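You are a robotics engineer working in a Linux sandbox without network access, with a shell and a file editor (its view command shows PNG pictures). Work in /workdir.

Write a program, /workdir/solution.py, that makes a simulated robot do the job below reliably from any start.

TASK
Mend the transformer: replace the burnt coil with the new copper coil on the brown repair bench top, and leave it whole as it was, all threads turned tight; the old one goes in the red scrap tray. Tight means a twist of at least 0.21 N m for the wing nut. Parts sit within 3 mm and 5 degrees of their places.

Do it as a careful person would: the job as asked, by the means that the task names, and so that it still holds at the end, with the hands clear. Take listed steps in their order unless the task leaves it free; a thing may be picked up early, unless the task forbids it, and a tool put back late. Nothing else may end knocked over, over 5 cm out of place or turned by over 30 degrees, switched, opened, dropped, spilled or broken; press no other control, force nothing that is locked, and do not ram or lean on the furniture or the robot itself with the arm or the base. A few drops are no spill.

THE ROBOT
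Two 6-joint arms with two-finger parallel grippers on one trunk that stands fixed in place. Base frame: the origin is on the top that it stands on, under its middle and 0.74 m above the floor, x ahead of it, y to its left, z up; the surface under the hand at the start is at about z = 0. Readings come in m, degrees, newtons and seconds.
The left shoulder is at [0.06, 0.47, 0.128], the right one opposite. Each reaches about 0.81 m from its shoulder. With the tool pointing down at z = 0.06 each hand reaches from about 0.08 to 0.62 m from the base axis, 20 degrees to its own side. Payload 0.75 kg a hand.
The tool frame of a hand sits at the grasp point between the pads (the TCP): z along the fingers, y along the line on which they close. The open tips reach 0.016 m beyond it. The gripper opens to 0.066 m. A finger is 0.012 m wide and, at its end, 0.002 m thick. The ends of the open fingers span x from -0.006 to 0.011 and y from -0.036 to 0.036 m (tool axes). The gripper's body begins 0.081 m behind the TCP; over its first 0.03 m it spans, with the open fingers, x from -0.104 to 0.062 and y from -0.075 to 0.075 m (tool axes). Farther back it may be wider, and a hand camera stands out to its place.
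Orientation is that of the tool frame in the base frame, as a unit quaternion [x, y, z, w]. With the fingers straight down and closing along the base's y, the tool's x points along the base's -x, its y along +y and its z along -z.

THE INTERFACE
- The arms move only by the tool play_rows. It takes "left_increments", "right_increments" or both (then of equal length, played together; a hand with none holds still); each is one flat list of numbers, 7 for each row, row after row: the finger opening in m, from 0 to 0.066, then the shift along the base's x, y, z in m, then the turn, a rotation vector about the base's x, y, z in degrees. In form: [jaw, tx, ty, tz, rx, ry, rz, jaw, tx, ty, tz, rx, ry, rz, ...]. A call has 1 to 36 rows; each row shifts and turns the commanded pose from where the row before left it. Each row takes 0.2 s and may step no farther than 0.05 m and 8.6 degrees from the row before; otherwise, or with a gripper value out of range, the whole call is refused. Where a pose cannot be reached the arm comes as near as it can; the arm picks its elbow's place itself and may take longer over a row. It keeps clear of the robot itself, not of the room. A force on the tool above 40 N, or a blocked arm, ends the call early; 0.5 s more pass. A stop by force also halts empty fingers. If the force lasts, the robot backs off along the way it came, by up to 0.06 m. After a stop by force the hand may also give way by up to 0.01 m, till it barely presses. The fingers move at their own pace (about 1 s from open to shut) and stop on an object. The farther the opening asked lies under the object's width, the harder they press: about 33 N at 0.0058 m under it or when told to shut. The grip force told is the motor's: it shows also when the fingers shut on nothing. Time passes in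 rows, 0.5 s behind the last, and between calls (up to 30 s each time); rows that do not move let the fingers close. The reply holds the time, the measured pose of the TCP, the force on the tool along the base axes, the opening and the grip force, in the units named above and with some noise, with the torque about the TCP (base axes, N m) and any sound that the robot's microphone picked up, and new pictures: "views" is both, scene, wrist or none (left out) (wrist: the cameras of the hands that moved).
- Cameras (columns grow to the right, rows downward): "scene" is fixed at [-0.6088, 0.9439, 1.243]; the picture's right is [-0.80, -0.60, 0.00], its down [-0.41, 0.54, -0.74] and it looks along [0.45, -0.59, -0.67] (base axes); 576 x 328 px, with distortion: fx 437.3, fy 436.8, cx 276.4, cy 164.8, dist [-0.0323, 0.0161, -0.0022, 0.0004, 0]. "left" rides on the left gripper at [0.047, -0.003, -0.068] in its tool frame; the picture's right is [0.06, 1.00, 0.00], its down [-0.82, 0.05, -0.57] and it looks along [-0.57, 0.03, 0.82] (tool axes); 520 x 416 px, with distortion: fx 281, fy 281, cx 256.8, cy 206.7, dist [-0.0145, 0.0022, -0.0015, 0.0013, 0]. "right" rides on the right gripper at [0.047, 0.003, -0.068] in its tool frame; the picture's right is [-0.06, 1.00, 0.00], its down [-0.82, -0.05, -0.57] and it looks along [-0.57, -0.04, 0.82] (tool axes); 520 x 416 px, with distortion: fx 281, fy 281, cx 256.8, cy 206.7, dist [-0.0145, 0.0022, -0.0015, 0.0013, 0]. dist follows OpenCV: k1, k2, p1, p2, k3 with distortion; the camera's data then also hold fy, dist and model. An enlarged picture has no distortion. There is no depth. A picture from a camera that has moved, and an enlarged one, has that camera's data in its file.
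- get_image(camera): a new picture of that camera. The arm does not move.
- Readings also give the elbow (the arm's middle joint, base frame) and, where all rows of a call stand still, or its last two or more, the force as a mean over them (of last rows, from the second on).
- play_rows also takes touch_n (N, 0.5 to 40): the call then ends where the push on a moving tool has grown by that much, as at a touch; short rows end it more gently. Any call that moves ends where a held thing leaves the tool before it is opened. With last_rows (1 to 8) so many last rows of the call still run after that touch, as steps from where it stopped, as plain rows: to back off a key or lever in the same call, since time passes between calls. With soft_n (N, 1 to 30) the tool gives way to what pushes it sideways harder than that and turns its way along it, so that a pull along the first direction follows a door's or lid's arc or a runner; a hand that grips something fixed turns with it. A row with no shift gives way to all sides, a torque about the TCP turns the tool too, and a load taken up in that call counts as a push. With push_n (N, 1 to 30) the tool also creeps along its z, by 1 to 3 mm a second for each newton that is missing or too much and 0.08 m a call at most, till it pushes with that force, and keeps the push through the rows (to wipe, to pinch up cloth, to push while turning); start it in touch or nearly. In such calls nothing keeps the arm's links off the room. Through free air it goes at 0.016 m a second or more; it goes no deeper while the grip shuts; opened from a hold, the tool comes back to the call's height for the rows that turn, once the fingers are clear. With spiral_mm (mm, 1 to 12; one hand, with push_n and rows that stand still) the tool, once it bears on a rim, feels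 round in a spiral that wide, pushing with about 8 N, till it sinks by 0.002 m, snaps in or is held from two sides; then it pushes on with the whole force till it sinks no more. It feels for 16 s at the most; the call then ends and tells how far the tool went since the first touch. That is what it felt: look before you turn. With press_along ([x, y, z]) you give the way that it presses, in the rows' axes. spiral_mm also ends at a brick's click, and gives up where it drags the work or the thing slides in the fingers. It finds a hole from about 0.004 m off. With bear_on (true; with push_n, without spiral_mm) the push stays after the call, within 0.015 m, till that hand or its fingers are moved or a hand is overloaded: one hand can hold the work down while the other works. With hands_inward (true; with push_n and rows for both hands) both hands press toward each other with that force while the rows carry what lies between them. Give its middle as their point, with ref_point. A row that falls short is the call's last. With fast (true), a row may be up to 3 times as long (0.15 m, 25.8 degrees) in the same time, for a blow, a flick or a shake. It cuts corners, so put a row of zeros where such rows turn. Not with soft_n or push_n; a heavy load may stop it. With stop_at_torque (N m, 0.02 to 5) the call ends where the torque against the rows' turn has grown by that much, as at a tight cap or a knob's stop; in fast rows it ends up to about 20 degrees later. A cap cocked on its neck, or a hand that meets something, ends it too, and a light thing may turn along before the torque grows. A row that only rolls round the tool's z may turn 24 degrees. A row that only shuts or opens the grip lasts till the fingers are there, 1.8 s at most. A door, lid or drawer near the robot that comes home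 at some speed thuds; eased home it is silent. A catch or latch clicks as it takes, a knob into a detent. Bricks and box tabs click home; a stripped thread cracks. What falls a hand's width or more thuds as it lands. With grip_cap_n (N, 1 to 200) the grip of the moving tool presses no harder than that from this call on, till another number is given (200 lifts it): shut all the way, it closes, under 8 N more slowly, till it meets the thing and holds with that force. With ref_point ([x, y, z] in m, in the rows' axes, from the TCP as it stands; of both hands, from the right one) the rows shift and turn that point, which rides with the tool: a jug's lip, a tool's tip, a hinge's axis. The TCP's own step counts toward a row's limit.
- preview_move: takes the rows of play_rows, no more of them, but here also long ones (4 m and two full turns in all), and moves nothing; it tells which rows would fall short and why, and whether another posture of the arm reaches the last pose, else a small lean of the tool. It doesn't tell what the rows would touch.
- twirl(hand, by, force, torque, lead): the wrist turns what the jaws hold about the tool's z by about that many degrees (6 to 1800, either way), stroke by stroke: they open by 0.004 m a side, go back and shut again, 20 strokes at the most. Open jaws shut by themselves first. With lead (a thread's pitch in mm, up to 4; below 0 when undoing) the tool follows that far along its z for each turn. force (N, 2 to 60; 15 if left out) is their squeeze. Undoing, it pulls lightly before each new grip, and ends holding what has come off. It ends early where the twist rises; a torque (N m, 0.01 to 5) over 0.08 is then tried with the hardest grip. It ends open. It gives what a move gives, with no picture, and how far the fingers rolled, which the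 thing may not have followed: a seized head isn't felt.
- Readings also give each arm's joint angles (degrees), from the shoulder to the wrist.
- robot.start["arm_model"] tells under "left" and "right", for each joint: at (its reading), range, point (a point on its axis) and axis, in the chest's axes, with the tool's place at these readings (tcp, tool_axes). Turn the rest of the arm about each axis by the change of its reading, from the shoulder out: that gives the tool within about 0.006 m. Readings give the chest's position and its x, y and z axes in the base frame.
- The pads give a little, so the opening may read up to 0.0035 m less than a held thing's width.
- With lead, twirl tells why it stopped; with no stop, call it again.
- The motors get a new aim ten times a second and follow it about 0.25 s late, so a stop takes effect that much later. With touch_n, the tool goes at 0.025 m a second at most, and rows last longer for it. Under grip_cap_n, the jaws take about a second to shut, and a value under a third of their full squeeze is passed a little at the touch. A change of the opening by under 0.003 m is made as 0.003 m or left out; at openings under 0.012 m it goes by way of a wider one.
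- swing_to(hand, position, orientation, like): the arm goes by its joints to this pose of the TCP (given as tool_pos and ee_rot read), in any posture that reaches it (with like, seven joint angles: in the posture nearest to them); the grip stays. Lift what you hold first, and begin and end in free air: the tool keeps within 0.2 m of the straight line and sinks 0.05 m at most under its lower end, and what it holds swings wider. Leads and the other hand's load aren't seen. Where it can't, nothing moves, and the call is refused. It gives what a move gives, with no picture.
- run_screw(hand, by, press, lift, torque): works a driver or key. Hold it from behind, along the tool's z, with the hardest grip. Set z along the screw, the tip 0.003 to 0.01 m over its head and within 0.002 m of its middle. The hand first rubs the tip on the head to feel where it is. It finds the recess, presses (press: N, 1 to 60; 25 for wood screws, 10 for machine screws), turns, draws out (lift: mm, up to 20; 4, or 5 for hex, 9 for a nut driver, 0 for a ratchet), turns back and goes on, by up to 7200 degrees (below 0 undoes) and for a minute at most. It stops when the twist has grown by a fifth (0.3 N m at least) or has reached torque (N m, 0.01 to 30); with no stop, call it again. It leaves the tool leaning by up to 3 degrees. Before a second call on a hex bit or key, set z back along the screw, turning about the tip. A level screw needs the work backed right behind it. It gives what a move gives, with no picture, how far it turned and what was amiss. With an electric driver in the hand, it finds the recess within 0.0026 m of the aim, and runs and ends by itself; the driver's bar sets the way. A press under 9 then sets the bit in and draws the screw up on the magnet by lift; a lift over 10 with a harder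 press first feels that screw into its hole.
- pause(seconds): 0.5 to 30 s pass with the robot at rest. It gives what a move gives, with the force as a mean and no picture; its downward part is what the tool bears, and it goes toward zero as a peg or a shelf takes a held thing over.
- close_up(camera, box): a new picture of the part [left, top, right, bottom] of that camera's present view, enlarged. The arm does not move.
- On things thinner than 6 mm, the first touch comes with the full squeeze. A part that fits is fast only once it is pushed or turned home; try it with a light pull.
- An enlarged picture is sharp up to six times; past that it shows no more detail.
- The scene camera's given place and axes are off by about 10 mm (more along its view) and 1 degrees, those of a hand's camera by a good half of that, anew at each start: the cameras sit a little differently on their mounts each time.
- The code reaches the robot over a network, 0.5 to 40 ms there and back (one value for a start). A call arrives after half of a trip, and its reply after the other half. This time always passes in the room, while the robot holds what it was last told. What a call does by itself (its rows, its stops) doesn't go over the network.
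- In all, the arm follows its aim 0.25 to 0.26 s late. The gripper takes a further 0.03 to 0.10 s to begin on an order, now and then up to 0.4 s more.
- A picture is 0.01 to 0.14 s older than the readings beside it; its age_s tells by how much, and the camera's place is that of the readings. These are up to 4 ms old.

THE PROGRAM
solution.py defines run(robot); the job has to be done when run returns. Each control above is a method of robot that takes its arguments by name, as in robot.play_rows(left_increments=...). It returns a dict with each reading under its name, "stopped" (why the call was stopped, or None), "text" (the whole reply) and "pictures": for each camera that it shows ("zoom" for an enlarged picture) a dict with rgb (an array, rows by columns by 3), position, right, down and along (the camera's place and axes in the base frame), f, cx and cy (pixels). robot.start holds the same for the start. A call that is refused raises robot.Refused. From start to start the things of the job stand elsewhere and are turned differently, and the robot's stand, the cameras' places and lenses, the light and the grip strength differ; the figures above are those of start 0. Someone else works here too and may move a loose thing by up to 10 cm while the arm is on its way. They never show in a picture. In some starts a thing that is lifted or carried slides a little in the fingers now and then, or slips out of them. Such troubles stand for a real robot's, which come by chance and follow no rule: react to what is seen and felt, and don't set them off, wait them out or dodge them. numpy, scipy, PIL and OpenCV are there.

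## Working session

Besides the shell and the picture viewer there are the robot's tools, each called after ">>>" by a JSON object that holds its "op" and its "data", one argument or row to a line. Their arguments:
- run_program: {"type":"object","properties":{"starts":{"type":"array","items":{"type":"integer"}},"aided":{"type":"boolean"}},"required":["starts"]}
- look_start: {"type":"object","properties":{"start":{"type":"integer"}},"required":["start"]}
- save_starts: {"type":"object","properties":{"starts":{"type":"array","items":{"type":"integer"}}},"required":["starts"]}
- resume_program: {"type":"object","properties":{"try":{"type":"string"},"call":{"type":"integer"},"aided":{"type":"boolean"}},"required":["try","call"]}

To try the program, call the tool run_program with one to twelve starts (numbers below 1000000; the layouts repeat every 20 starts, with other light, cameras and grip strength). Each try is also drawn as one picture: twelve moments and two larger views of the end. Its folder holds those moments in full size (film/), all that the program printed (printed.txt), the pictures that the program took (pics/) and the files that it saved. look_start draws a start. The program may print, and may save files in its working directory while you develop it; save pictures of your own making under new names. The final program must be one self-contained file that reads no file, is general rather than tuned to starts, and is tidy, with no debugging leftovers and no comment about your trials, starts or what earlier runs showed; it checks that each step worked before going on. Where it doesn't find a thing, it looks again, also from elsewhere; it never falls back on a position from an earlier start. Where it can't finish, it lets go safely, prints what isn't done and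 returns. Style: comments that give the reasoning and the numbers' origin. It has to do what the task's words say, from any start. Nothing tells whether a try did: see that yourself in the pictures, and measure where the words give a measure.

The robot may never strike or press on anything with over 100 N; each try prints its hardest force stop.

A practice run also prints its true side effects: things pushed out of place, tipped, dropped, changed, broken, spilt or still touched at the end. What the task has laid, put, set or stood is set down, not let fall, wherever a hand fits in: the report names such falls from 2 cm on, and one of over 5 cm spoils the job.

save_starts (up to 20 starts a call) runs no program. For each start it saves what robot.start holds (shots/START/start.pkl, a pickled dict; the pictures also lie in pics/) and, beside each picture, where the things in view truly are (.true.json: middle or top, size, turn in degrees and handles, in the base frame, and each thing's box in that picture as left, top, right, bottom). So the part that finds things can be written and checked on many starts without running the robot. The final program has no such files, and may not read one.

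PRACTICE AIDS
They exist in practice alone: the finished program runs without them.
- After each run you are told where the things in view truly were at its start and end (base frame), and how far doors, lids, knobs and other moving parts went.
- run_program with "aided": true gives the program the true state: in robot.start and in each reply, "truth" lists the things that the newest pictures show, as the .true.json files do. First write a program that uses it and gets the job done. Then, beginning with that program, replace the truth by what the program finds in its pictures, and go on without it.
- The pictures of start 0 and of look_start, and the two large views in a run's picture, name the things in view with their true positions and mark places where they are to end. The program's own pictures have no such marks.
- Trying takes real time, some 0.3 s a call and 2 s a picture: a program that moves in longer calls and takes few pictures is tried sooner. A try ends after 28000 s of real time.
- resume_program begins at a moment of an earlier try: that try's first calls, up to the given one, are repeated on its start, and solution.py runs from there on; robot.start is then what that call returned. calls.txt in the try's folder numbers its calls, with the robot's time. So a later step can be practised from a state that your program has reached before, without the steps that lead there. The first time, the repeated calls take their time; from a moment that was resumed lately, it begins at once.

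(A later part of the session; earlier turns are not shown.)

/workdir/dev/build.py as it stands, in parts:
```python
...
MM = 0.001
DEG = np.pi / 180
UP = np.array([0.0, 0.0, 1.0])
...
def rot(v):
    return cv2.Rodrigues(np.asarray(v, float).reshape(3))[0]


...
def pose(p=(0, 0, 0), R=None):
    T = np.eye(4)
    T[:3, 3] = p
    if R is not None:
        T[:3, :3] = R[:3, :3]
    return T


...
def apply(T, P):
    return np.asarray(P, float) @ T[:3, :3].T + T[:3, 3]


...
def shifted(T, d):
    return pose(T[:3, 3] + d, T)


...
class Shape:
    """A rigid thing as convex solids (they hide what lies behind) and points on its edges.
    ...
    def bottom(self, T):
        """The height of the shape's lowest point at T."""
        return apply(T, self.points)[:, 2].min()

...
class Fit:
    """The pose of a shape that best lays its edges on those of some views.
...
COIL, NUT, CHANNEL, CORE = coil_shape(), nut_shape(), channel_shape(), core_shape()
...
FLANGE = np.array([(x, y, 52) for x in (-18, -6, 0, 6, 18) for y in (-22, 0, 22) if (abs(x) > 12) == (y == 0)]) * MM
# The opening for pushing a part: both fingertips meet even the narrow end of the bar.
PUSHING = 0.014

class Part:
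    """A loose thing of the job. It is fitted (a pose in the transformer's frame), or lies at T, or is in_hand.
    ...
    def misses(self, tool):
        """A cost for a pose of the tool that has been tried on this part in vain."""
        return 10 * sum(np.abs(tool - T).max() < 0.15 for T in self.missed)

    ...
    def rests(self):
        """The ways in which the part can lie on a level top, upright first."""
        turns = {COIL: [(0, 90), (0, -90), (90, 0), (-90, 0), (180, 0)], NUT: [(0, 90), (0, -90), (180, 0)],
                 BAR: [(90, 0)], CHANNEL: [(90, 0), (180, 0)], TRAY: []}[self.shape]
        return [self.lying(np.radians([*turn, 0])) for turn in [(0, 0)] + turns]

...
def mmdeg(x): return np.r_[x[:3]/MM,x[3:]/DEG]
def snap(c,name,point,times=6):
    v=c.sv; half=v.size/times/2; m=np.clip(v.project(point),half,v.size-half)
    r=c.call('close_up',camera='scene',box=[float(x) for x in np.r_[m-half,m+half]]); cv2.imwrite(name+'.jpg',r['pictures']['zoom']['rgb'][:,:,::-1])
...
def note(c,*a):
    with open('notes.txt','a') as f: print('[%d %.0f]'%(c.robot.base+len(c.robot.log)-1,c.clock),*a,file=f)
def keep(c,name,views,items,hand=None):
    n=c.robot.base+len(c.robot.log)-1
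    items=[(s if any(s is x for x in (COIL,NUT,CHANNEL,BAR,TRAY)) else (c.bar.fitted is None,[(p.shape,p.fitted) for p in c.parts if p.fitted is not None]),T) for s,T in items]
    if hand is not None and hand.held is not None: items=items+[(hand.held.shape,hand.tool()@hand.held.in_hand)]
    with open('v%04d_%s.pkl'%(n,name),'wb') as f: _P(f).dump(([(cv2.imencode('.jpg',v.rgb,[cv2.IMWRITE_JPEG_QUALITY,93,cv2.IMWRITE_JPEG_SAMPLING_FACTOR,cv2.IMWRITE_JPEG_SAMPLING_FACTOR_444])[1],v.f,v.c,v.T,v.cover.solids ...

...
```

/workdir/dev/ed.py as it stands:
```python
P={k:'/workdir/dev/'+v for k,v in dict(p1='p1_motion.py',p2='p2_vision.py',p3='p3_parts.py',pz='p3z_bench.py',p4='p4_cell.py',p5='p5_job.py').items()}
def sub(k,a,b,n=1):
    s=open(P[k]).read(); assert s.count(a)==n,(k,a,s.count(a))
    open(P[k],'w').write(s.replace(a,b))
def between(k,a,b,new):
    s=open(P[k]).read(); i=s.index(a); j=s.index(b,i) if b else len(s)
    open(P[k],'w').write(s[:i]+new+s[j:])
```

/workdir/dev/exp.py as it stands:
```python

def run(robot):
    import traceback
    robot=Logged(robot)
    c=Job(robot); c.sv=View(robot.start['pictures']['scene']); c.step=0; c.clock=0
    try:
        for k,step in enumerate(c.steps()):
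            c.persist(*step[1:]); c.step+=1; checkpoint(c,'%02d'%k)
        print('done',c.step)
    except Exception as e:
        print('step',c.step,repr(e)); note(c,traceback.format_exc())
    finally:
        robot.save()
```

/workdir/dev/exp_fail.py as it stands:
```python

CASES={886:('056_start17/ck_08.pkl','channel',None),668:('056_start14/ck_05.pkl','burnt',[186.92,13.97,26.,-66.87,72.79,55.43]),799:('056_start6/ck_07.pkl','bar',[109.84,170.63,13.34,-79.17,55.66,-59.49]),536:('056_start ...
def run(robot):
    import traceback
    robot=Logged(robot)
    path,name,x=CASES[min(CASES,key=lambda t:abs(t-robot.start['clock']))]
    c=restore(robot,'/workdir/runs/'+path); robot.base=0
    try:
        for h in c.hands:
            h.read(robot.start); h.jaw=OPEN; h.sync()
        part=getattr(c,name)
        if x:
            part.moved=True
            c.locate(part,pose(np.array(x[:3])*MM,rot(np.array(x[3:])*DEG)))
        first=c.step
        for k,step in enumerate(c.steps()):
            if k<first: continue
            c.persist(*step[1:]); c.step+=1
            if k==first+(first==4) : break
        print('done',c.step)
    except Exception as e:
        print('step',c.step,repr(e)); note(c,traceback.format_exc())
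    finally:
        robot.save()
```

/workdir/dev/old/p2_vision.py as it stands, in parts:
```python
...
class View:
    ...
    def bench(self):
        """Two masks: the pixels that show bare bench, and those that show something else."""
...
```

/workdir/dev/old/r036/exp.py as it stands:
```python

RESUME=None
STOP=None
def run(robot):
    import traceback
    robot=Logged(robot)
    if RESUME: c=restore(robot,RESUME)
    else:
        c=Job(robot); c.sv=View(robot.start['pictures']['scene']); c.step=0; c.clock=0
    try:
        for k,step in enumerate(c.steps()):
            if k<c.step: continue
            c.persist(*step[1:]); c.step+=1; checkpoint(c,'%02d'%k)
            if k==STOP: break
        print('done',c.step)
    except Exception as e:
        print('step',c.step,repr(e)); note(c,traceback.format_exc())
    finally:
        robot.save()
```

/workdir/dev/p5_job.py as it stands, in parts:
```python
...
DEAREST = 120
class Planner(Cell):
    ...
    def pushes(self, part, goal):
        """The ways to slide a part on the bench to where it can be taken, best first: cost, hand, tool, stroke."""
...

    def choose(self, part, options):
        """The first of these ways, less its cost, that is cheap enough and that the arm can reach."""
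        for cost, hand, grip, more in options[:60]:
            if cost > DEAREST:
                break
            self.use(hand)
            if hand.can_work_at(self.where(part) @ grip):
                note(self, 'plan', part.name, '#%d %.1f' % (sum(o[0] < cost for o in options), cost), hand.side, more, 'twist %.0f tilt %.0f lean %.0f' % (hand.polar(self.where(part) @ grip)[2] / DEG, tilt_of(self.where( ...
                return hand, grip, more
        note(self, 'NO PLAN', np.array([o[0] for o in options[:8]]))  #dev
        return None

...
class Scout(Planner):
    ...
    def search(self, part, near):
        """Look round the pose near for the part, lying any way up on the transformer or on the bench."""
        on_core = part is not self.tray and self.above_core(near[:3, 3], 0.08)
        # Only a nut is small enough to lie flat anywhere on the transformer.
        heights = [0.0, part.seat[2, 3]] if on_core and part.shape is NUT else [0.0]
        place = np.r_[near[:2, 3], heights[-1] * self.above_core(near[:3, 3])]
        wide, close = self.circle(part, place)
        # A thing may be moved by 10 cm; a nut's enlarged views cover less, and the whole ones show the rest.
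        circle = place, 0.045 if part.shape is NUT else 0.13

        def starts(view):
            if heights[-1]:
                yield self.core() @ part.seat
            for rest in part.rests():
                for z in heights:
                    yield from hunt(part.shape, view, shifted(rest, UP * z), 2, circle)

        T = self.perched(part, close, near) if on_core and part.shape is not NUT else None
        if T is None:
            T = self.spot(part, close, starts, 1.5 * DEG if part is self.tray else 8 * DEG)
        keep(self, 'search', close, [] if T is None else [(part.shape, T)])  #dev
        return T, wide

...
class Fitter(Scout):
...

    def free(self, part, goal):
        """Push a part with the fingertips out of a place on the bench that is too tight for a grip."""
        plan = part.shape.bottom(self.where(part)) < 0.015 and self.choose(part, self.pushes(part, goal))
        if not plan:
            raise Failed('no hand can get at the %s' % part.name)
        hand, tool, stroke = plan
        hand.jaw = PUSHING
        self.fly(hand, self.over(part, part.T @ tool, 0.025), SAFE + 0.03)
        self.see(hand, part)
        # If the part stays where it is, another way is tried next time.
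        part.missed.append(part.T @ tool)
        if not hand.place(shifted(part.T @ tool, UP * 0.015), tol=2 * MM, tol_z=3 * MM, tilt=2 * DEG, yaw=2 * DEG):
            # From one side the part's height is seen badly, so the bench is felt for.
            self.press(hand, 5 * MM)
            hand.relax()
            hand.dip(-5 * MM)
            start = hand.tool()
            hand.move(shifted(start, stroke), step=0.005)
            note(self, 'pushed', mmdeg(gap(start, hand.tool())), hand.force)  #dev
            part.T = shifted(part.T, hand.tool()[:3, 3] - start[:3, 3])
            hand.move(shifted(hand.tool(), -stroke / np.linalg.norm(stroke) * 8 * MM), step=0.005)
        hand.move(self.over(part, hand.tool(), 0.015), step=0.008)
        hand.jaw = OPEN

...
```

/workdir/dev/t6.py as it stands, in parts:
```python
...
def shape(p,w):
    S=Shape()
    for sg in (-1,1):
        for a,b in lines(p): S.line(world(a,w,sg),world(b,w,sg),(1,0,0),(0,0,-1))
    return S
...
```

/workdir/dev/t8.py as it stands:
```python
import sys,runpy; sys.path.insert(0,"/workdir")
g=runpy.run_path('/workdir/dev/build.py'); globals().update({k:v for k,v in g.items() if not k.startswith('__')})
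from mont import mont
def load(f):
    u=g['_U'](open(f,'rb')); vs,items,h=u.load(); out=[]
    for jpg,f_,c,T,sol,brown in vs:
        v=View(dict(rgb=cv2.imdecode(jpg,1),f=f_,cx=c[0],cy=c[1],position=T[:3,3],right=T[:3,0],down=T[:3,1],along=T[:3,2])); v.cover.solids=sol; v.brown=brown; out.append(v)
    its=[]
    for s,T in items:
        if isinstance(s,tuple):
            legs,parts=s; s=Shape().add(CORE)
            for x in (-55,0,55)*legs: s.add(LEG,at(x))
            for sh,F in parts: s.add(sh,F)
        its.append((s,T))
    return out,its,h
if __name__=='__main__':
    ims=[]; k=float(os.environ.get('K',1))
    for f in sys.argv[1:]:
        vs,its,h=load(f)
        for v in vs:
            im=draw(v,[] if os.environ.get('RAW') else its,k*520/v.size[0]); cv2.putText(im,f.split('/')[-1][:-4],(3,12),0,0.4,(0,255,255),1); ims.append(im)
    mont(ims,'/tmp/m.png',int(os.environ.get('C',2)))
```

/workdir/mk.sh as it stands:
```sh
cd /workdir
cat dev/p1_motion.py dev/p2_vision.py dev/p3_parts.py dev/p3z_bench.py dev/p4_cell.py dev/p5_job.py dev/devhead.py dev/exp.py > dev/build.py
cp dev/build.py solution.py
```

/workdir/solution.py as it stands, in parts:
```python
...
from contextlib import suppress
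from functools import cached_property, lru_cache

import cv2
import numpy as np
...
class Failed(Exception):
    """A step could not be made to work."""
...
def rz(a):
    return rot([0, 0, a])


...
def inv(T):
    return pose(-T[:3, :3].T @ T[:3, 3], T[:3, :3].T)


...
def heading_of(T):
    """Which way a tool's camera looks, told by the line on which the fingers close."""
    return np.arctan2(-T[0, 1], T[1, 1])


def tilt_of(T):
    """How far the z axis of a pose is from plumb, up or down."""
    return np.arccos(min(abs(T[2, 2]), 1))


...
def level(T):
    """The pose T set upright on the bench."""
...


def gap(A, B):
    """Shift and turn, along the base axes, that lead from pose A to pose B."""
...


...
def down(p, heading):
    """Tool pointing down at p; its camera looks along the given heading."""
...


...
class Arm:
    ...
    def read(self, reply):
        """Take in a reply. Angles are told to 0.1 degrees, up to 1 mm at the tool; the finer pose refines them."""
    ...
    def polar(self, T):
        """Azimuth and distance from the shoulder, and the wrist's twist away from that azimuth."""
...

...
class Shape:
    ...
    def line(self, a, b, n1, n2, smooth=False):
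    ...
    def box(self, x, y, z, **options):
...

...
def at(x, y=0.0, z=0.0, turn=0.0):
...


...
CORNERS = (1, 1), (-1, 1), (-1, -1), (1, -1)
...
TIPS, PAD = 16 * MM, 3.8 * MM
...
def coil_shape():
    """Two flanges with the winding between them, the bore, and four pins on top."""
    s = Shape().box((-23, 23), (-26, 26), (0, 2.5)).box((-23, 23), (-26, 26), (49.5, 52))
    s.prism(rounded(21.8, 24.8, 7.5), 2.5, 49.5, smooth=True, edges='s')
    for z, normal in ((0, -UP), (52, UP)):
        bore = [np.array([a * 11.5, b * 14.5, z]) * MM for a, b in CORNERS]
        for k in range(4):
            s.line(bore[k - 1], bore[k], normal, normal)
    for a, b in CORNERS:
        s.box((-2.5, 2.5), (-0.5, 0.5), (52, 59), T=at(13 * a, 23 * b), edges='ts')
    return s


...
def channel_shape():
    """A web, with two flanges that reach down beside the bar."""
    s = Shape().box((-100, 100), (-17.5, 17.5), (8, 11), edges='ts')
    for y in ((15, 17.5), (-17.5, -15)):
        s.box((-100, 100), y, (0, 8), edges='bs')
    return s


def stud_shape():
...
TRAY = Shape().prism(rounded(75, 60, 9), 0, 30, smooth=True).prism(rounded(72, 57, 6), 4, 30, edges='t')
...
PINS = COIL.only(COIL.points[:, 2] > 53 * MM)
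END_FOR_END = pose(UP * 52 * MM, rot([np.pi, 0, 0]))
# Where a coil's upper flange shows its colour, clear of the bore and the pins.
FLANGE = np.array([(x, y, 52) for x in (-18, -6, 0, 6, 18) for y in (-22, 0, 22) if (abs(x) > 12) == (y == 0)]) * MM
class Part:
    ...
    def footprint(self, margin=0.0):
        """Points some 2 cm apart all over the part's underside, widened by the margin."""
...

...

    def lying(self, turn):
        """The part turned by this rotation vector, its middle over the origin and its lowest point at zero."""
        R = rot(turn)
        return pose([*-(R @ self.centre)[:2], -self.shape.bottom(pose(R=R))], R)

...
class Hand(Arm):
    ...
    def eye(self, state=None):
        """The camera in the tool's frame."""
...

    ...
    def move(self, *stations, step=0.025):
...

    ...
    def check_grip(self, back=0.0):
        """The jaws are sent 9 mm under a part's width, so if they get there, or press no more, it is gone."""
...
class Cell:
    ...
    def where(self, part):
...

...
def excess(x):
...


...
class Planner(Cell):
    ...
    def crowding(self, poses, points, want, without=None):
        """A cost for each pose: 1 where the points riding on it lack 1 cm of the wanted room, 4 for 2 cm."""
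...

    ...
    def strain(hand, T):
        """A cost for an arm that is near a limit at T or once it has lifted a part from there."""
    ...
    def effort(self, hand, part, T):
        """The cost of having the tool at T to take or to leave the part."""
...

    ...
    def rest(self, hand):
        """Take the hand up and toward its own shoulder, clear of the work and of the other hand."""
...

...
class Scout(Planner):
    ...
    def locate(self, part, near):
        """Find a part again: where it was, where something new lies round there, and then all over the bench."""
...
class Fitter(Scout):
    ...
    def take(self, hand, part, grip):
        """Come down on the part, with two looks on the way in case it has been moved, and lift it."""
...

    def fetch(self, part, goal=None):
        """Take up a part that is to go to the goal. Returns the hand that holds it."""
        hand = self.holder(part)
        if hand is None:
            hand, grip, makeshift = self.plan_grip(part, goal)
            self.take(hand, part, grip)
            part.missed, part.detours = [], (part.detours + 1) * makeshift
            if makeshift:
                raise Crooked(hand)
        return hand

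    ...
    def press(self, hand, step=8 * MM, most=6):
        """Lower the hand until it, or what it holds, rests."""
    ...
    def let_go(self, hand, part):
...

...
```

```bash
cd /workdir; cat > /tmp/u4.py <<'EOF'
import sys; sys.path.insert(0,'/workdir/dev')
from u2 import *
part=Part('c',CHANNEL,None,(200,35,11))
OVER=pose(UP*11*MM,rot([np.pi,0,0]))
def job(f):
    vs,its,h=load(f)
    if not its or its[0][0] is not CHANNEL or len(its)>1: return None
    T=its[0][1]
    if abs(T[2,2])<0.9 or CHANNEL.bottom(T)>0.02: return None
    if T[2,2]<0: T=T@OVER
    T=shifted(T,-UP*CHANNEL.bottom(T)*0.5)
    s=np.r_[3*MM,3*MM,5*MM,3*DEG,3*DEG,2*DEG]
    a,b=[Fit(CHANNEL,vs,S,s,apply(S,part.centre)).search() for S in (T,T@OVER)]
    return '%s up %.2f n%d z%.0f | over %.2f n%d z%.0f | %+.2f'%(f[5:-4],a.match,a.count,CHANNEL.bottom(a.T)/MM,b.match,b.count,CHANNEL.bottom(b.T)/MM,b.match-a.match)
from multiprocessing import Pool
F=sorted(f for d in sys.argv[1:] for f in glob.glob(d+'/v*_see.pkl')+glob.glob(d+'/v*_search.pkl'))
with Pool(2) as p:
    for s in p.imap(job,F):
        if s: print(s)
EOF
time python3 /tmp/u4.py runs/068_start{7,2,16} runs/065_start17 runs/056_start{17,14,6} runs/051_start{124,10*} 2>&1 | tail -75
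```

```text
051_start124/v0344_see up 0.85 n524 z-1 | over 0.46 n968 z6 | -0.39
051_start124/v0573_see up 0.85 n496 z-1 | over 0.46 n910 z7 | -0.39
051_start124/v0577_see up 0.84 n515 z-1 | over 0.44 n948 z7 | -0.40
056_start14/v0353_search up 0.80 n904 z-1 | over 0.48 n1349 z5 | -0.31
056_start17/v0350_search up 0.69 n678 z-12 | over 0.75 n1121 z-2 | +0.06
056_start6/v0343_search up 0.74 n581 z-13 | over 0.73 n976 z-3 | -0.01
065_start17/v0007_see up 0.74 n624 z-12 | over 0.49 n1004 z-19 | -0.25
068_start16/v0347_search up 0.78 n586 z-14 | over 0.74 n963 z-15 | -0.04
068_start2/v0354_search up 0.90 n703 z-1 | over 0.51 n1037 z7 | -0.40
068_start2/v0699_see up 0.81 n504 z-1 | over 0.37 n887 z-4 | -0.44
068_start2/v0703_see up 0.82 n525 z-1 | over 0.35 n932 z-3 | -0.47
068_start2/v0727_search up 0.80 n654 z-11 | over 0.66 n1013 z-11 | -0.13
068_start7/v0344_search up 0.66 n768 z-10 | over 0.60 n1161 z-1 | -0.06
068_start7/v0628_see up 0.75 n420 z-33 | over 0.50 n685 z-29 | -0.24
068_start7/v0642_search up 0.82 n875 z-1 | over 0.71 n1380 z-2 | -0.11
068_start7/v0649_see up 0.70 n648 z-15 | over 0.51 n960 z-18 | -0.18
068_start7/v0667_search up 0.76 n817 z-7 | over 0.74 n1291 z1 | -0.02
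068_start7/v0674_see up 0.84 n478 z-12 | over 0.56 n744 z-19 | -0.27
068_start7/v0693_search up 0.77 n828 z-8 | over 0.73 n1311 z-1 | -0.04
068_start7/v0700_see up 0.83 n482 z-12 | over 0.58 n759 z-19 | -0.25
068_start7/v0719_search up 0.77 n825 z-7 | over 0.74 n1305 z-0 | -0.03
068_start7/v0726_see up 0.83 n478 z-12 | over 0.58 n755 z-19 | -0.25
068_start7/v0746_search up 0.76 n827 z-8 | over 0.73 n1306 z-0 | -0.03
068_start7/v0753_see up 0.79 n469 z-3 | over 0.57 n698 z0 | -0.22
068_start7/v0774_search up 0.78 n947 z-5 | over 0.70 n1383 z-1 | -0.07
068_start7/v0779_see up 0.87 n491 z-4 | over 0.73 n819 z-12 | -0.14
068_start7/v0783_see up 0.91 n546 z-3 | over 0.73 n1045 z-9 | -0.18
068_start7/v0798_search up 0.81 n838 z-3 | over 0.71 n1341 z-0 | -0.10
068_start7/v0803_see up 0.80 n422 z-3 | over 0.54 n674 z-8 | -0.26
068_start7/v0807_see up 0.78 n460 z-3 | over 0.53 n756 z-7 | -0.26
068_start7/v0828_search up 0.79 n934 z-5 | over 0.70 n1361 z-1 | -0.09
068_start7/v0833_see up 0.61 n306 z-7 | over 0.53 n535 z-18 | -0.08
068_start7/v0851_search up 0.80 n855 z-3 | over 0.69 n1363 z-1 | -0.10
068_start7/v0856_see up 0.84 n462 z-12 | over 0.54 n841 z-9 | -0.30
068_start7/v0859_see up 0.61 n505 z-10 | over 0.45 n914 z-6 | -0.16
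068_start7/v0873_search up 0.81 n860 z-2 | over 0.71 n1359 z0 | -0.10
068_start7/v0878_see up 0.81 n436 z-11 | over 0.57 n782 z-7 | -0.24
068_start7/v0882_see up 0.72 n517 z-3 | over 0.47 n867 z-5 | -0.25
068_start7/v0896_search up 0.81 n928 z-2 | over 0.71 n1359 z0 | -0.10
068_start7/v0902_see up 0.85 n78 z-15 | over 0.70 n130 z-9 | -0.15
real	0m16.143s
user	0m29.883s
sys	0m0.644s
```

```bash
cd /workdir; sed -i "s#glob.glob(d+'/v\*_see.pkl')+##" /tmp/u4.py; sed -i "s#    vs,its,h=load(f)#    try: vs,its,h=load(f)\n    except Exception: return None#" /tmp/u4.py; python3 /tmp/u4.py runs/04[2-9]_* runs/05[0-1]_* runs/05[7-9]_* runs/06[0-5]_* 2>&1 | tail -45
```

```text
046_start0/v0352_search up 0.85 n824 z-4 | over 0.54 n1305 z-4 | -0.31
046_start10/v0349_search up 0.80 n799 z-1 | over 0.50 n1309 z-1 | -0.30
046_start10/v0777_search up 0.71 n634 z-11 | over 0.73 n1030 z-2 | +0.02
046_start10/v0802_search up 0.82 n858 z-0 | over 0.77 n1337 z1 | -0.05
046_start10/v0828_search up 0.77 n852 z-0 | over 0.78 n1344 z0 | +0.01
046_start10/v0861_search up 0.79 n852 z-1 | over 0.78 n1320 z1 | -0.01
046_start10/v0879_search up 0.73 n859 z-2 | over 0.81 n1351 z0 | +0.08
046_start10/v0897_search up 0.76 n848 z-13 | over 0.81 n1344 z-0 | +0.05
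046_start12/v0636_search up 0.82 n814 z-0 | over 0.49 n1328 z0 | -0.33
046_start16/v0354_search up 0.81 n838 z-2 | over 0.49 n1332 z-4 | -0.32
046_start3/v0341_search up 0.88 n842 z-1 | over 0.52 n1257 z-1 | -0.36
046_start3/v0569_search up 0.84 n676 z-10 | over 0.73 n1079 z-6 | -0.11
047_start4/v0771_search up 0.81 n861 z-2 | over 0.49 n1368 z-1 | -0.32
047_start9/v0819_search up 0.74 n733 z-0 | over 0.52 n1085 z-2 | -0.22
048_start0/v0336_search up 0.70 n669 z-6 | over 0.72 n1028 z-1 | +0.02
048_start11/v0864_search up 0.79 n433 z-5 | over 0.68 n689 z-6 | -0.11
048_start2/v0358_search up 0.85 n882 z-1 | over 0.48 n1398 z0 | -0.37
048_start2/v0648_search up 0.82 n739 z-9 | over 0.66 n1136 z-8 | -0.16
048_start5/v0668_search up 0.80 n850 z-4 | over 0.49 n1353 z-3 | -0.31
048_start6/v0344_search up 0.76 n577 z-9 | over 0.74 n907 z-4 | -0.02
058_start17/v0023_search up 0.85 n825 z0 | over 0.76 n1338 z2 | -0.08
058_start17/v0040_search up 0.79 n791 z0 | over 0.71 n1281 z1 | -0.08
058_start17/v0057_search up 0.85 n827 z-0 | over 0.77 n1333 z1 | -0.07
058_start17/v0074_search up 0.84 n811 z-0 | over 0.77 n1315 z1 | -0.08
058_start17/v0091_search up 0.75 n904 z-1 | over 0.70 n1348 z-0 | -0.06
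062_start17/v0026_search up 0.87 n499 z0 | over 0.82 n797 z1 | -0.05
```

```bash
cd /workdir; RAW=1 C=4 K=0.75 python3 dev/t8.py runs/068_start7/v0779_see.pkl runs/068_start7/v0783_see.pkl runs/068_start7/v0803_see.pkl runs/068_start7/v0856_see.pkl; sed -n '/^class Shape/,/^def recent\|^class View/p' dev/p2_vision.py | head -90
```

```text
class Shape:
    """A rigid thing as convex solids (they hide what lies behind) and points on its edges.

    A solid is a list of planes (normal, offset). A row of edges holds a point, the edge's direction,
    the normals of its two faces, whether it is smooth (seen only as a silhouette) and its length.
    """

    def __init__(self):
        self.solids = []
        self.edges = np.zeros((0, 14))

    @property
    def points(self):
        return self.edges[:, :3]

    def line(self, a, b, n1, n2, smooth=False):
        a, b = np.asarray(a, float), np.asarray(b, float)
        length = np.linalg.norm(b - a)
        n = max(1, int(round(length / (0.5 * MM))))
        points = a + np.outer((np.arange(n) + 0.5) / n, b - a)
        rest = np.r_[(b - a) / length, n1, n2, smooth, length / n]
        self.edges = np.vstack([self.edges, np.hstack([points, np.tile(rest, (n, 1))])])
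        return self

    def prism(self, outline, z0, z1, T=np.eye(4), smooth=False, edges='tbs', taper=1.0):
        """A convex outline (counter-clockwise, mm) drawn out from z0 to z1, with its top, bottom or side edges."""
        low = np.c_[outline, np.full(len(outline), z0)] * MM
        high = np.c_[np.asarray(outline) * taper, np.full(len(outline), z1)] * MM
        sides = np.cross(np.roll(low, -1, 0) - low, high - low)
        sides /= np.linalg.norm(sides, axis=1)[:, None]
        part = Shape()
        for k in range(len(low)):
            after = (k + 1) % len(low)
            if 't' in edges:
                part.line(high[k], high[after], UP, sides[k])
            if 'b' in edges:
                part.line(low[k], low[after], -UP, sides[k])
            if 's' in edges:
                part.line(low[k], high[k], sides[k - 1], sides[k], smooth)
        normals = np.vstack([sides, UP, -UP])
        part.solids.append(np.c_[normals, np.sum(normals * np.vstack([low, high[0], low[0]]), 1)])
        return self.add(part, T)

    def box(self, x, y, z, **options):
        return self.prism([(x[0], y[0]), (x[1], y[0]), (x[1], y[1]), (x[0], y[1])], *z, **options)

    def round(self, radius, z0, z1, **options):
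        a = np.arange(24) * np.pi / 12
        return self.prism(radius * np.c_[np.cos(a), np.sin(a)], z0, z1, smooth=True, **options)

    def hull(self, points):
        planes = np.unique(ConvexHull(points).equations.round(7), axis=0)
        self.solids.append(planes * [1, 1, 1, -1])
        return self

    def add(self, other, T=np.eye(4), edges=True):
        R = T[:3, :3]
        for planes in other.solids:
            normals = planes[:, :3] @ R.T
            self.solids.append(np.c_[normals, planes[:, 3] + normals @ T[:3, 3]])
        if edges:
            e = other.edges
            self.edges = np.vstack([self.edges, np.hstack(
                [apply(T, e[:, :3]), e[:, 3:6] @ R.T, e[:, 6:9] @ R.T, e[:, 9:12] @ R.T, e[:, 12:]])])
        return self

    def only(self, chosen):
        """The same solids with some of the edges."""
        s = Shape().add(self)
        s.edges = s.edges[chosen]
        return s

    def bottom(self, T):
        """The height of the shape's lowest point at T."""
        return apply(T, self.points)[:, 2].min()

    def hides(self, eye, P, grow=-0.15 * MM):
        """Which of the points P lie behind one of the solids. These shrink a little, to spare their own edges."""
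        hidden = np.zeros(len(P), bool)
        for planes in self.solids:
            beyond = planes[:, :3] @ eye - planes[:, 3] - grow
            rate = (P - eye) @ planes[:, :3].T
            t = -beyond / np.where(np.abs(rate) < 1e-12, 1e-12, rate)
            enter = np.where(rate < 0, t, 0).max(1)
            leave = np.where(rate >= 0, t, 1).min(1)
            hidden |= np.maximum(enter, 0) < np.minimum(leave, 1)
        return hidden


# ---------------------------------------------------------------- pictures
```

View /tmp/m.png

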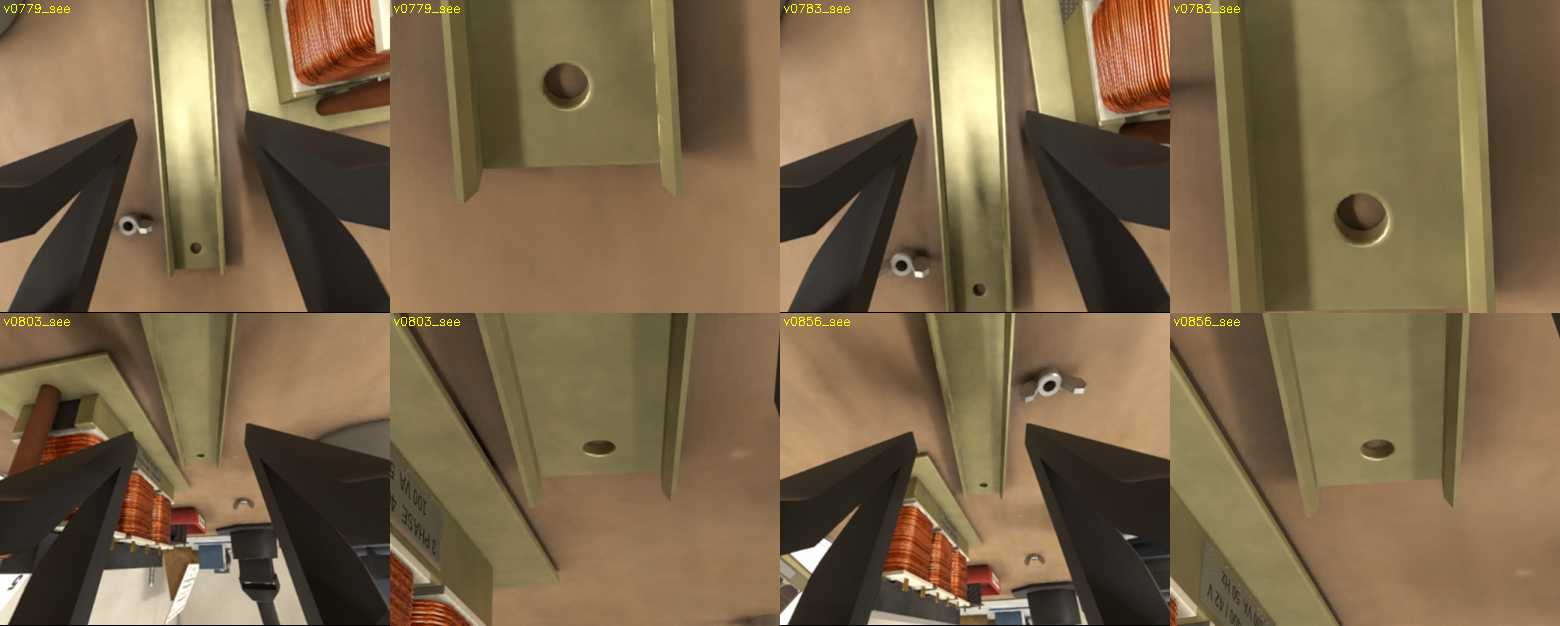

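```bash
cd /workdir; cat > /tmp/e1.py <<'EOF'
from ed import *
sub('p1','''from functools import cached_property, lru_cache
''','''from functools import cached_property, lru_cache
from itertools import product
''')
sub('p3','''    for y in ((15, 17.5), (-17.5, -15)):
        s.box((-100, 100), y, (0, 8), edges='bs')
    return s
''','''    for y in ((15, 17.5), (-17.5, -15)):
        s.box((-100, 100), y, (0, 8), edges='bs')
    # The outline of the web's underside shows when it lies on its back.
    return s.ring([(100 * a, 15 * b) for a, b in CORNERS], 8, -UP)
''')
sub('p3','''        bore = [np.array([a * 11.5, b * 14.5, z]) * MM for a, b in CORNERS]
        for k in range(4):
            s.line(bore[k - 1], bore[k], normal, normal)
''','''        s.ring([(11.5 * a, 14.5 * b) for a, b in CORNERS], z, normal)
''')
sub('p2','''    def prism(self, outline,''','''    def ring(self, outline, z, normal):
        """The edges of an outline (mm) on a level face, which show only from that face's side."""
        points = np.c_[outline, np.full(len(outline), z)] * MM
        for k, point in enumerate(points):
            self.line(points[k - 1], point, normal, normal)
        return self

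    def prism(self, outline,''')
sub('p3','''END_FOR_END = pose(UP * 52 * MM, rot([np.pi, 0, 0]))
''','''END_FOR_END, ON_BACK = (pose(UP * height * MM, rot([np.pi, 0, 0])) for height in (52, 11))
''')
sub('p3','''# The opening for pushing a part: both fingertips meet even the narrow end of the bar.
''','''# The opening for pushing a part: the fingertips are far enough apart to keep it from turning away.
''')
sub('p3','''BAR: [(90, 0)], CHANNEL: [(90, 0), (180, 0)], TRAY''','''BAR: [(90, 0)], CHANNEL: [(90, 0)], TRAY''')
sub('p3','''    def lying(self, turn):''','''    def ends(self):
        """Frames on a long part's axis, 15 mm short of its ends: x outward, and z up once it is laid down again."""
        roll = -np.sign(self.T[2, 1]) * np.pi / 2 * (abs(self.T[2, 1]) > 0.7)
        return [pose(self.centre, rot([roll, 0, 0])) @ at(0, turn=turn) @ pose([self.size[0] / 2 - 15 * MM, 0, 0])
                for turn in (0, np.pi)]

    def lying(self, turn):''')
sub('p5','''    def choose(self, part, options):''','''    def swings(self, part):
        """The ways to hang a long part from an end and lay it in the open, best first: cost, hand, grip, path, rest."""
        options, T, length = [], self.where(part), part.size[0] - 15 * MM
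        for hand, end, turn in product(self.hands, part.ends(), (0, np.pi)):
            def tool(lean):
                return pose(R=rot([0, lean, 0])) @ down(0, turn) @ pose([-PAD, 0, 3 * MM - TIPS])

            # Leaning out over the end keeps the hand's body off whatever the part lies beside.
            grips = [end @ tool(lean if (T @ end)[2, 2] > 0 else np.pi - lean) for lean in np.radians([0, 15, 30, 40])]
            costs = [self.effort(hand, part, T @ grip) + part.misses(T @ grip) for grip in grips]
            grip, half = grips[np.argmin(costs)], np.abs(end[:3, 2]) @ part.size / 2
            top = down((T @ end)[:3, 3] + UP * (length + 0.03), heading_of(T @ grip))
            for out, heading in product((0.0, 0.05, 0.1) if min(costs) < DEAREST else [], np.arange(0, 360, 20) * DEG):
                foot = pose([*apply(T @ end, [out, 0, 0])[:2], half], rz(heading))
                # The tool leans to bring the part past plumb, then follows a circle round its low end. That
                # is 5 mm flattened, so that this end is dragged a little rather than jammed into the bench.
                path = [top, foot @ pose(UP * (length + 0.015)) @ tool(0)]
                path += [foot @ pose([0.04 + length * np.sin(a), 0, (length - 5 * MM) * np.cos(a)])
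                         @ tool(min(35 * DEG, np.pi / 2 - a)) for a in np.arange(15, 91, 15) * DEG]
                rests = [foot @ pose([length + x, 0, 0]) @ inv(end) for x in (0, 0.04)]
                twist = abs(hand.polar(path[1])[2] - hand.polar(top)[2])
                limits = (max(map(hand.stretch, path)) - hand.REACH) / 0.002, (twist - 150 * DEG) / (2 * DEG)
                cost = (min(costs) + out / 0.05 + twist + excess(np.array(limits)).sum() + self.strain(hand, path[2])
                        + 4 * self.crowding(rests, part.footprint(), 0.045, part).max()
                        + self.effort(hand, part, path[-1]))
                options.append((cost, hand, grip, (path, rests[1])))
        return sorted(options, key=lambda option: option[0])

    def choose(self, part, options):''')
sub('p5','''hand.side, more, 'twist''','''hand.side, more if not isinstance(more, tuple) else mmdeg(gap(np.eye(4), more[1])), 'twist''')
sub('p5','''        keep(self, 'search', close,''','''        if part is self.channel and T is not None and tilt_of(T) < 20 * DEG and part.shape.bottom(T) < 0.015:
            # On its back it has the same outline, but only then do its inner edges match much better than chance.
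            spread = np.r_[3 * MM, 3 * MM, 5 * MM, 4 * DEG, 4 * DEG, 2 * DEG]
            back = Fit(CHANNEL, close, level(T) @ ON_BACK, spread, apply(T, part.centre)).search()
            note(self, '   back %.2f' % back.match, mmdeg(back.x))  #dev
            T = back.T if back.match > 0.6 else T
        keep(self, 'search', close,''')
sub('p5','''        plan = part.shape.bottom(self.where(part)) < 0.015 and self.choose(part, self.pushes(part, goal))
        if not plan:
            raise Failed('no hand can get at the %s' % part.name)
        hand, tool, stroke = plan
        hand.jaw = PUSHING
''','''        hand.jaw = PUSHING
''')
sub('p5','''    def free(self, part, goal):
        """Push a part with the fingertips out of a place on the bench that is too tight for a grip."""
''','''    def push(self, hand, part, tool, stroke):
        """Push a part with the fingertips out of a place on the bench that is too tight for a grip."""
''')
sub('p5','''    def fetch(self, part, goal=None):''','''    def swing(self, hand, part, grip, path, rest):
        """Raise a long part by one end till it hangs, and lay it down along the path."""
        self.take(hand, part, grip)
        firm = hand.jaw
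        # 1 mm under its width gives some 6 N, which bears its weight but lets it swivel between the pads.
        hand.grip(hand.width - 1 * MM)
        note(self, 'light', hand.width, hand.squeeze)  #dev
        hand.move(path[0], step=0.012)
        note(self, 'hangs', hand.width, hand.squeeze, hand.force); snap(self, 'hang%d' % self.clock, path[0][:3, 3] - UP * 0.08, 4)  #dev
        hand.grip(firm)
        hand.check_grip()
        hand.move(*path[1:-1], shifted(path[-1], UP * 0.008), step=0.012)
        note(self, 'laid', hand.width, hand.squeeze, hand.force); snap(self, 'laid%d' % self.clock, rest[:3, 3], 4)  #dev
        self.press(hand)
        part.T = rest
        self.let_go(hand, part)

    def free(self, part, goal):
        """Bring a part that cannot be taken as it lies on the bench into the open."""
        on_bench = part.shape.bottom(self.where(part)) < 0.015
        plan = on_bench and self.choose(part, self.swings(part) if part.long else self.pushes(part, goal))
        if not plan:
            raise Failed('no hand can get at the %s' % part.name)
        hand, tool, way = plan
        if part.long:
            self.swing(hand, part, tool, *way)
        else:
            self.push(hand, part, tool, way)

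    def fetch(self, part, goal=None):''')
EOF
cd dev; PYTHONPATH=. python3 /tmp/e1.py; cd ..
python3 - <<'EOF'
s=open('/workdir/dev/exp_fail.py').read()
s=s.replace("CASES={886:('056_start17/ck_08.pkl','channel',None),","CASES={891:('068_start7/ck_08.pkl','channel','here'),1008:('068_start2/ck_08.pkl','channel',[162.64,-38.52,133.88,-0.03,-0.79,-44.62]),886:('056_start17/ck_08.pkl','channel','here'),")
s=s.replace("c.locate(part,pose(","c.locate(part,c.where(part) if x=='here' else pose(")
open('/workdir/dev/exp_fail.py','w').write(s)
EOF
cp dev/exp_fail.py dev/exp.py; sh mk.sh; cp dev/old/r052/solution.py solution.py; awk 'length>120 && !/#dev/' dev/p[1-5]*.py
python3 /tmp/u4.py runs/04[678]_* runs/056_* runs/068_start{2,16} runs/058* 2>&1 | awk '{print $3,$8,$10}' | sort -k2 | tr '\n' ';'; echo; sed -i "s#for f in glob.glob(d+'/v\*_search.pkl')#for f in glob.glob(d+'/v*_'+os.environ.get('W','search')+'.pkl')#" /tmp/u4.py; W=see python3 /tmp/u4.py runs/068_start7 | cut -c12-
```

```text
0.85 0.40 z-0;0.88 0.41 z7;0.80 0.42 z-2;0.80 0.42 z8;0.81 0.43 z6;0.85 0.43 z6;0.81 0.44 z5;0.80 0.44 z7;0.82 0.45 z10;0.74 0.46 z3;0.90 0.47 z10;0.71 0.63 z-2;0.80 0.65 z-5;0.79 0.65 z0;0.75 0.66 z-0;0.70 0.66 z-3;0.82 0.67 z-4;0.79 0.67 z0;0.69 0.70 z-1;0.78 0.70 z-4;0.76 0.71 z-3;0.84 0.73 z-0;0.85 0.73 z-0;0.74 0.73 z-3;0.84 0.73 z-4;0.85 0.74 z-1;0.73 0.75 z-1;0.77 0.75 z-1;0.82 0.75 z-1;0.79 0.76 z-1;0.76 0.78 z-1;
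v0628_see up 0.75 n420 z-33 | over 0.45 n909 z-31 | -0.30
v0649_see up 0.70 n648 z-15 | over 0.39 n1210 z-26 | -0.31
v0674_see up 0.84 n478 z-12 | over 0.60 n825 z-2 | -0.24
v0700_see up 0.83 n482 z-12 | over 0.48 n948 z-12 | -0.35
v0726_see up 0.83 n478 z-12 | over 0.47 n976 z-19 | -0.36
v0753_see up 0.79 n469 z-3 | over 0.60 n892 z-3 | -0.19
v0779_see up 0.87 n491 z-4 | over 0.63 n1285 z-6 | -0.23
v0783_see up 0.91 n546 z-3 | over 0.62 n1584 z-4 | -0.29
v0803_see up 0.80 n422 z-3 | over 0.47 n1119 z-4 | -0.34
v0807_see up 0.78 n460 z-3 | over 0.55 n1213 z-3 | -0.23
v0833_see up 0.61 n306 z-7 | over 0.53 n544 z-4 | -0.08
v0856_see up 0.84 n462 z-12 | over 0.60 n1323 z-4 | -0.24
v0859_see up 0.61 n505 z-10 | over 0.51 n1437 z-4 | -0.09
v0878_see up 0.81 n436 z-11 | over 0.60 n1243 z-4 | -0.20
v0882_see up 0.72 n517 z-3 | over 0.54 n1363 z-3 | -0.18
v0902_see up 0.85 n78 z-15 | over 0.66 n126 z-16 | -0.19
```

```bash
cd /workdir; cat > /tmp/u5.py <<'EOF'
import sys; sys.path.insert(0,'/workdir/dev')
from u2 import *
def variant(ends,longs,inner):
    s = Shape().box((-100, 100), (-17.5, 17.5), (8, 11), edges='ts')
    for y in ((15, 17.5), (-17.5, -15)): s.box((-100, 100), y, (0, 8), edges='bs')
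    e=s.edges; m=(np.abs(e[:,3])>0.9)&(np.abs(np.abs(e[:,1])-0.015)<1e-5)&(e[:,2]<1e-4)
    if inner is None: s.edges=e[~m]
    else: s.edges[m,1]*=inner/15
    n=len(s.edges); s.ring([(100 * a, 15 * b) for a, b in CORNERS], 8, -UP)
    k=np.ones(len(s.edges),bool); al=np.abs(s.edges[n:,3])>0.9; k[n:]=np.where(al,longs,ends); s.edges=s.edges[k]
    return s
V={'e+l,15':variant(1,1,15),'e,15':variant(1,0,15),'e,16':variant(1,0,16),'e,16.5':variant(1,0,16.5),'e,none':variant(1,0,None),'e+l,16':variant(1,1,16)}
def job(f):
    vs,its,h=load(f)
    if not its or its[0][0] is not CHANNEL or len(its)>1: return None
    T=its[0][1]
    if abs(T[2,2])<0.9 or CHANNEL.bottom(T)>0.02: return None
    T=level(T)@ON_BACK; s=np.r_[4*MM,4*MM,4*MM,3*DEG,3*DEG,2*DEG]
    R=[Fit(S,vs,T,s,apply(T,UP*0.0055)).search() for S in V.values()]
    return f[5:-4].ljust(26)+' | '.join('%.2f z%3.0f'%(r.match,CHANNEL.bottom(r.T)/MM) for r in R)
from multiprocessing import Pool
F=sorted(glob.glob('runs/068_start7/v0[678]*_see.pkl'))+['runs/%s_search.pkl'%x for x in '046_start0/v0352 046_start3/v0341 047_start9/v0819 068_start2/v0354 048_start2/v0648 068_start2/v0727 068_start7/v0344 068_start16/v0347 048_start11/v0864'.split()]
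print(list(V))
with Pool(2) as p:
    for s in p.imap(job,F):
        if s: print(s)
EOF
python3 /tmp/u5.py
```

```text
['e+l,15', 'e,15', 'e,16', 'e,16.5', 'e,none', 'e+l,16']
068_start7/v0628_see      0.41 z-12 | 0.51 z-12 | 0.49 z-18 | 0.53 z-10 | 0.65 z -6 | 0.47 z-13
068_start7/v0649_see      0.53 z -5 | 0.51 z -2 | 0.58 z-18 | 0.63 z -7 | 0.64 z -5 | 0.59 z -4
068_start7/v0674_see      0.60 z -2 | 0.59 z-12 | 0.66 z-11 | 0.68 z -1 | 0.83 z -2 | 0.54 z-11
068_start7/v0700_see      0.60 z -2 | 0.59 z  1 | 0.63 z -7 | 0.66 z -9 | 0.82 z -3 | 0.64 z -2
068_start7/v0726_see      0.59 z -2 | 0.59 z-12 | 0.65 z-11 | 0.68 z -1 | 0.82 z -2 | 0.63 z -2
068_start7/v0753_see      0.60 z -2 | 0.57 z  0 | 0.62 z -1 | 0.67 z -2 | 0.80 z -3 | 0.65 z -2
068_start7/v0779_see      0.64 z -6 | 0.65 z-11 | 0.70 z  1 | 0.71 z -0 | 0.81 z -4 | 0.67 z -0
068_start7/v0783_see      0.62 z -4 | 0.68 z -9 | 0.69 z  1 | 0.75 z -0 | 0.91 z -3 | 0.70 z -1
068_start7/v0803_see      0.62 z -4 | 0.51 z -8 | 0.56 z -0 | 0.60 z -1 | 0.75 z -4 | 0.58 z -1
068_start7/v0807_see      0.55 z -3 | 0.50 z -7 | 0.52 z -1 | 0.57 z -1 | 0.64 z -1 | 0.53 z -2
068_start7/v0833_see      0.53 z-10 | 0.46 z-23 | 0.68 z -8 | 0.66 z-15 | 0.85 z -5 | 0.57 z -2
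068_start7/v0856_see      0.60 z -4 | 0.52 z -9 | 0.58 z  1 | 0.63 z -0 | 0.78 z -3 | 0.54 z -0
068_start7/v0859_see      0.51 z -4 | 0.50 z -3 | 0.51 z  1 | 0.57 z -0 | 0.76 z -2 | 0.53 z -1
068_start7/v0878_see      0.60 z -4 | 0.54 z -7 | 0.53 z  0 | 0.63 z -0 | 0.76 z -3 | 0.58 z -1
068_start7/v0882_see      0.54 z -3 | 0.46 z -5 | 0.49 z  0 | 0.56 z -0 | 0.75 z -2 | 0.52 z -1
046_start0/v0352_search   0.43 z  3 | 0.52 z -4 | 0.60 z -2 | 0.70 z -4 | 0.82 z -5 | 0.49 z -2
046_start3/v0341_search   0.41 z  5 | 0.51 z -2 | 0.62 z  1 | 0.71 z -0 | 0.81 z -1 | 0.50 z  1
047_start9/v0819_search   0.52 z -7 | 0.50 z -2 | 0.63 z -1 | 0.70 z -2 | 0.70 z -2 | 0.54 z -7
068_start2/v0354_search   0.44 z 10 | 0.52 z  8 | 0.66 z  3 | 0.79 z  2 | 0.84 z  0 | 0.49 z  6
048_start2/v0648_search   0.67 z -5 | 0.65 z -7 | 0.75 z -3 | 0.74 z -3 | 0.77 z -3 | 0.74 z -3
068_start2/v0727_search   0.65 z -4 | 0.65 z -9 | 0.73 z -9 | 0.75 z -3 | 0.79 z -2 | 0.72 z-12
068_start7/v0344_search   0.62 z -1 | 0.63 z -0 | 0.60 z  2 | 0.62 z  1 | 0.67 z -0 | 0.63 z -1
068_start16/v0347_search  0.72 z -2 | 0.71 z -2 | 0.75 z -4 | 0.78 z -5 | 0.83 z -3 | 0.74 z -4
048_start11/v0864_search  0.68 z -7 | 0.71 z -4 | 0.75 z -1 | 0.79 z -2 | 0.82 z -4 | 0.71 z -4
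```

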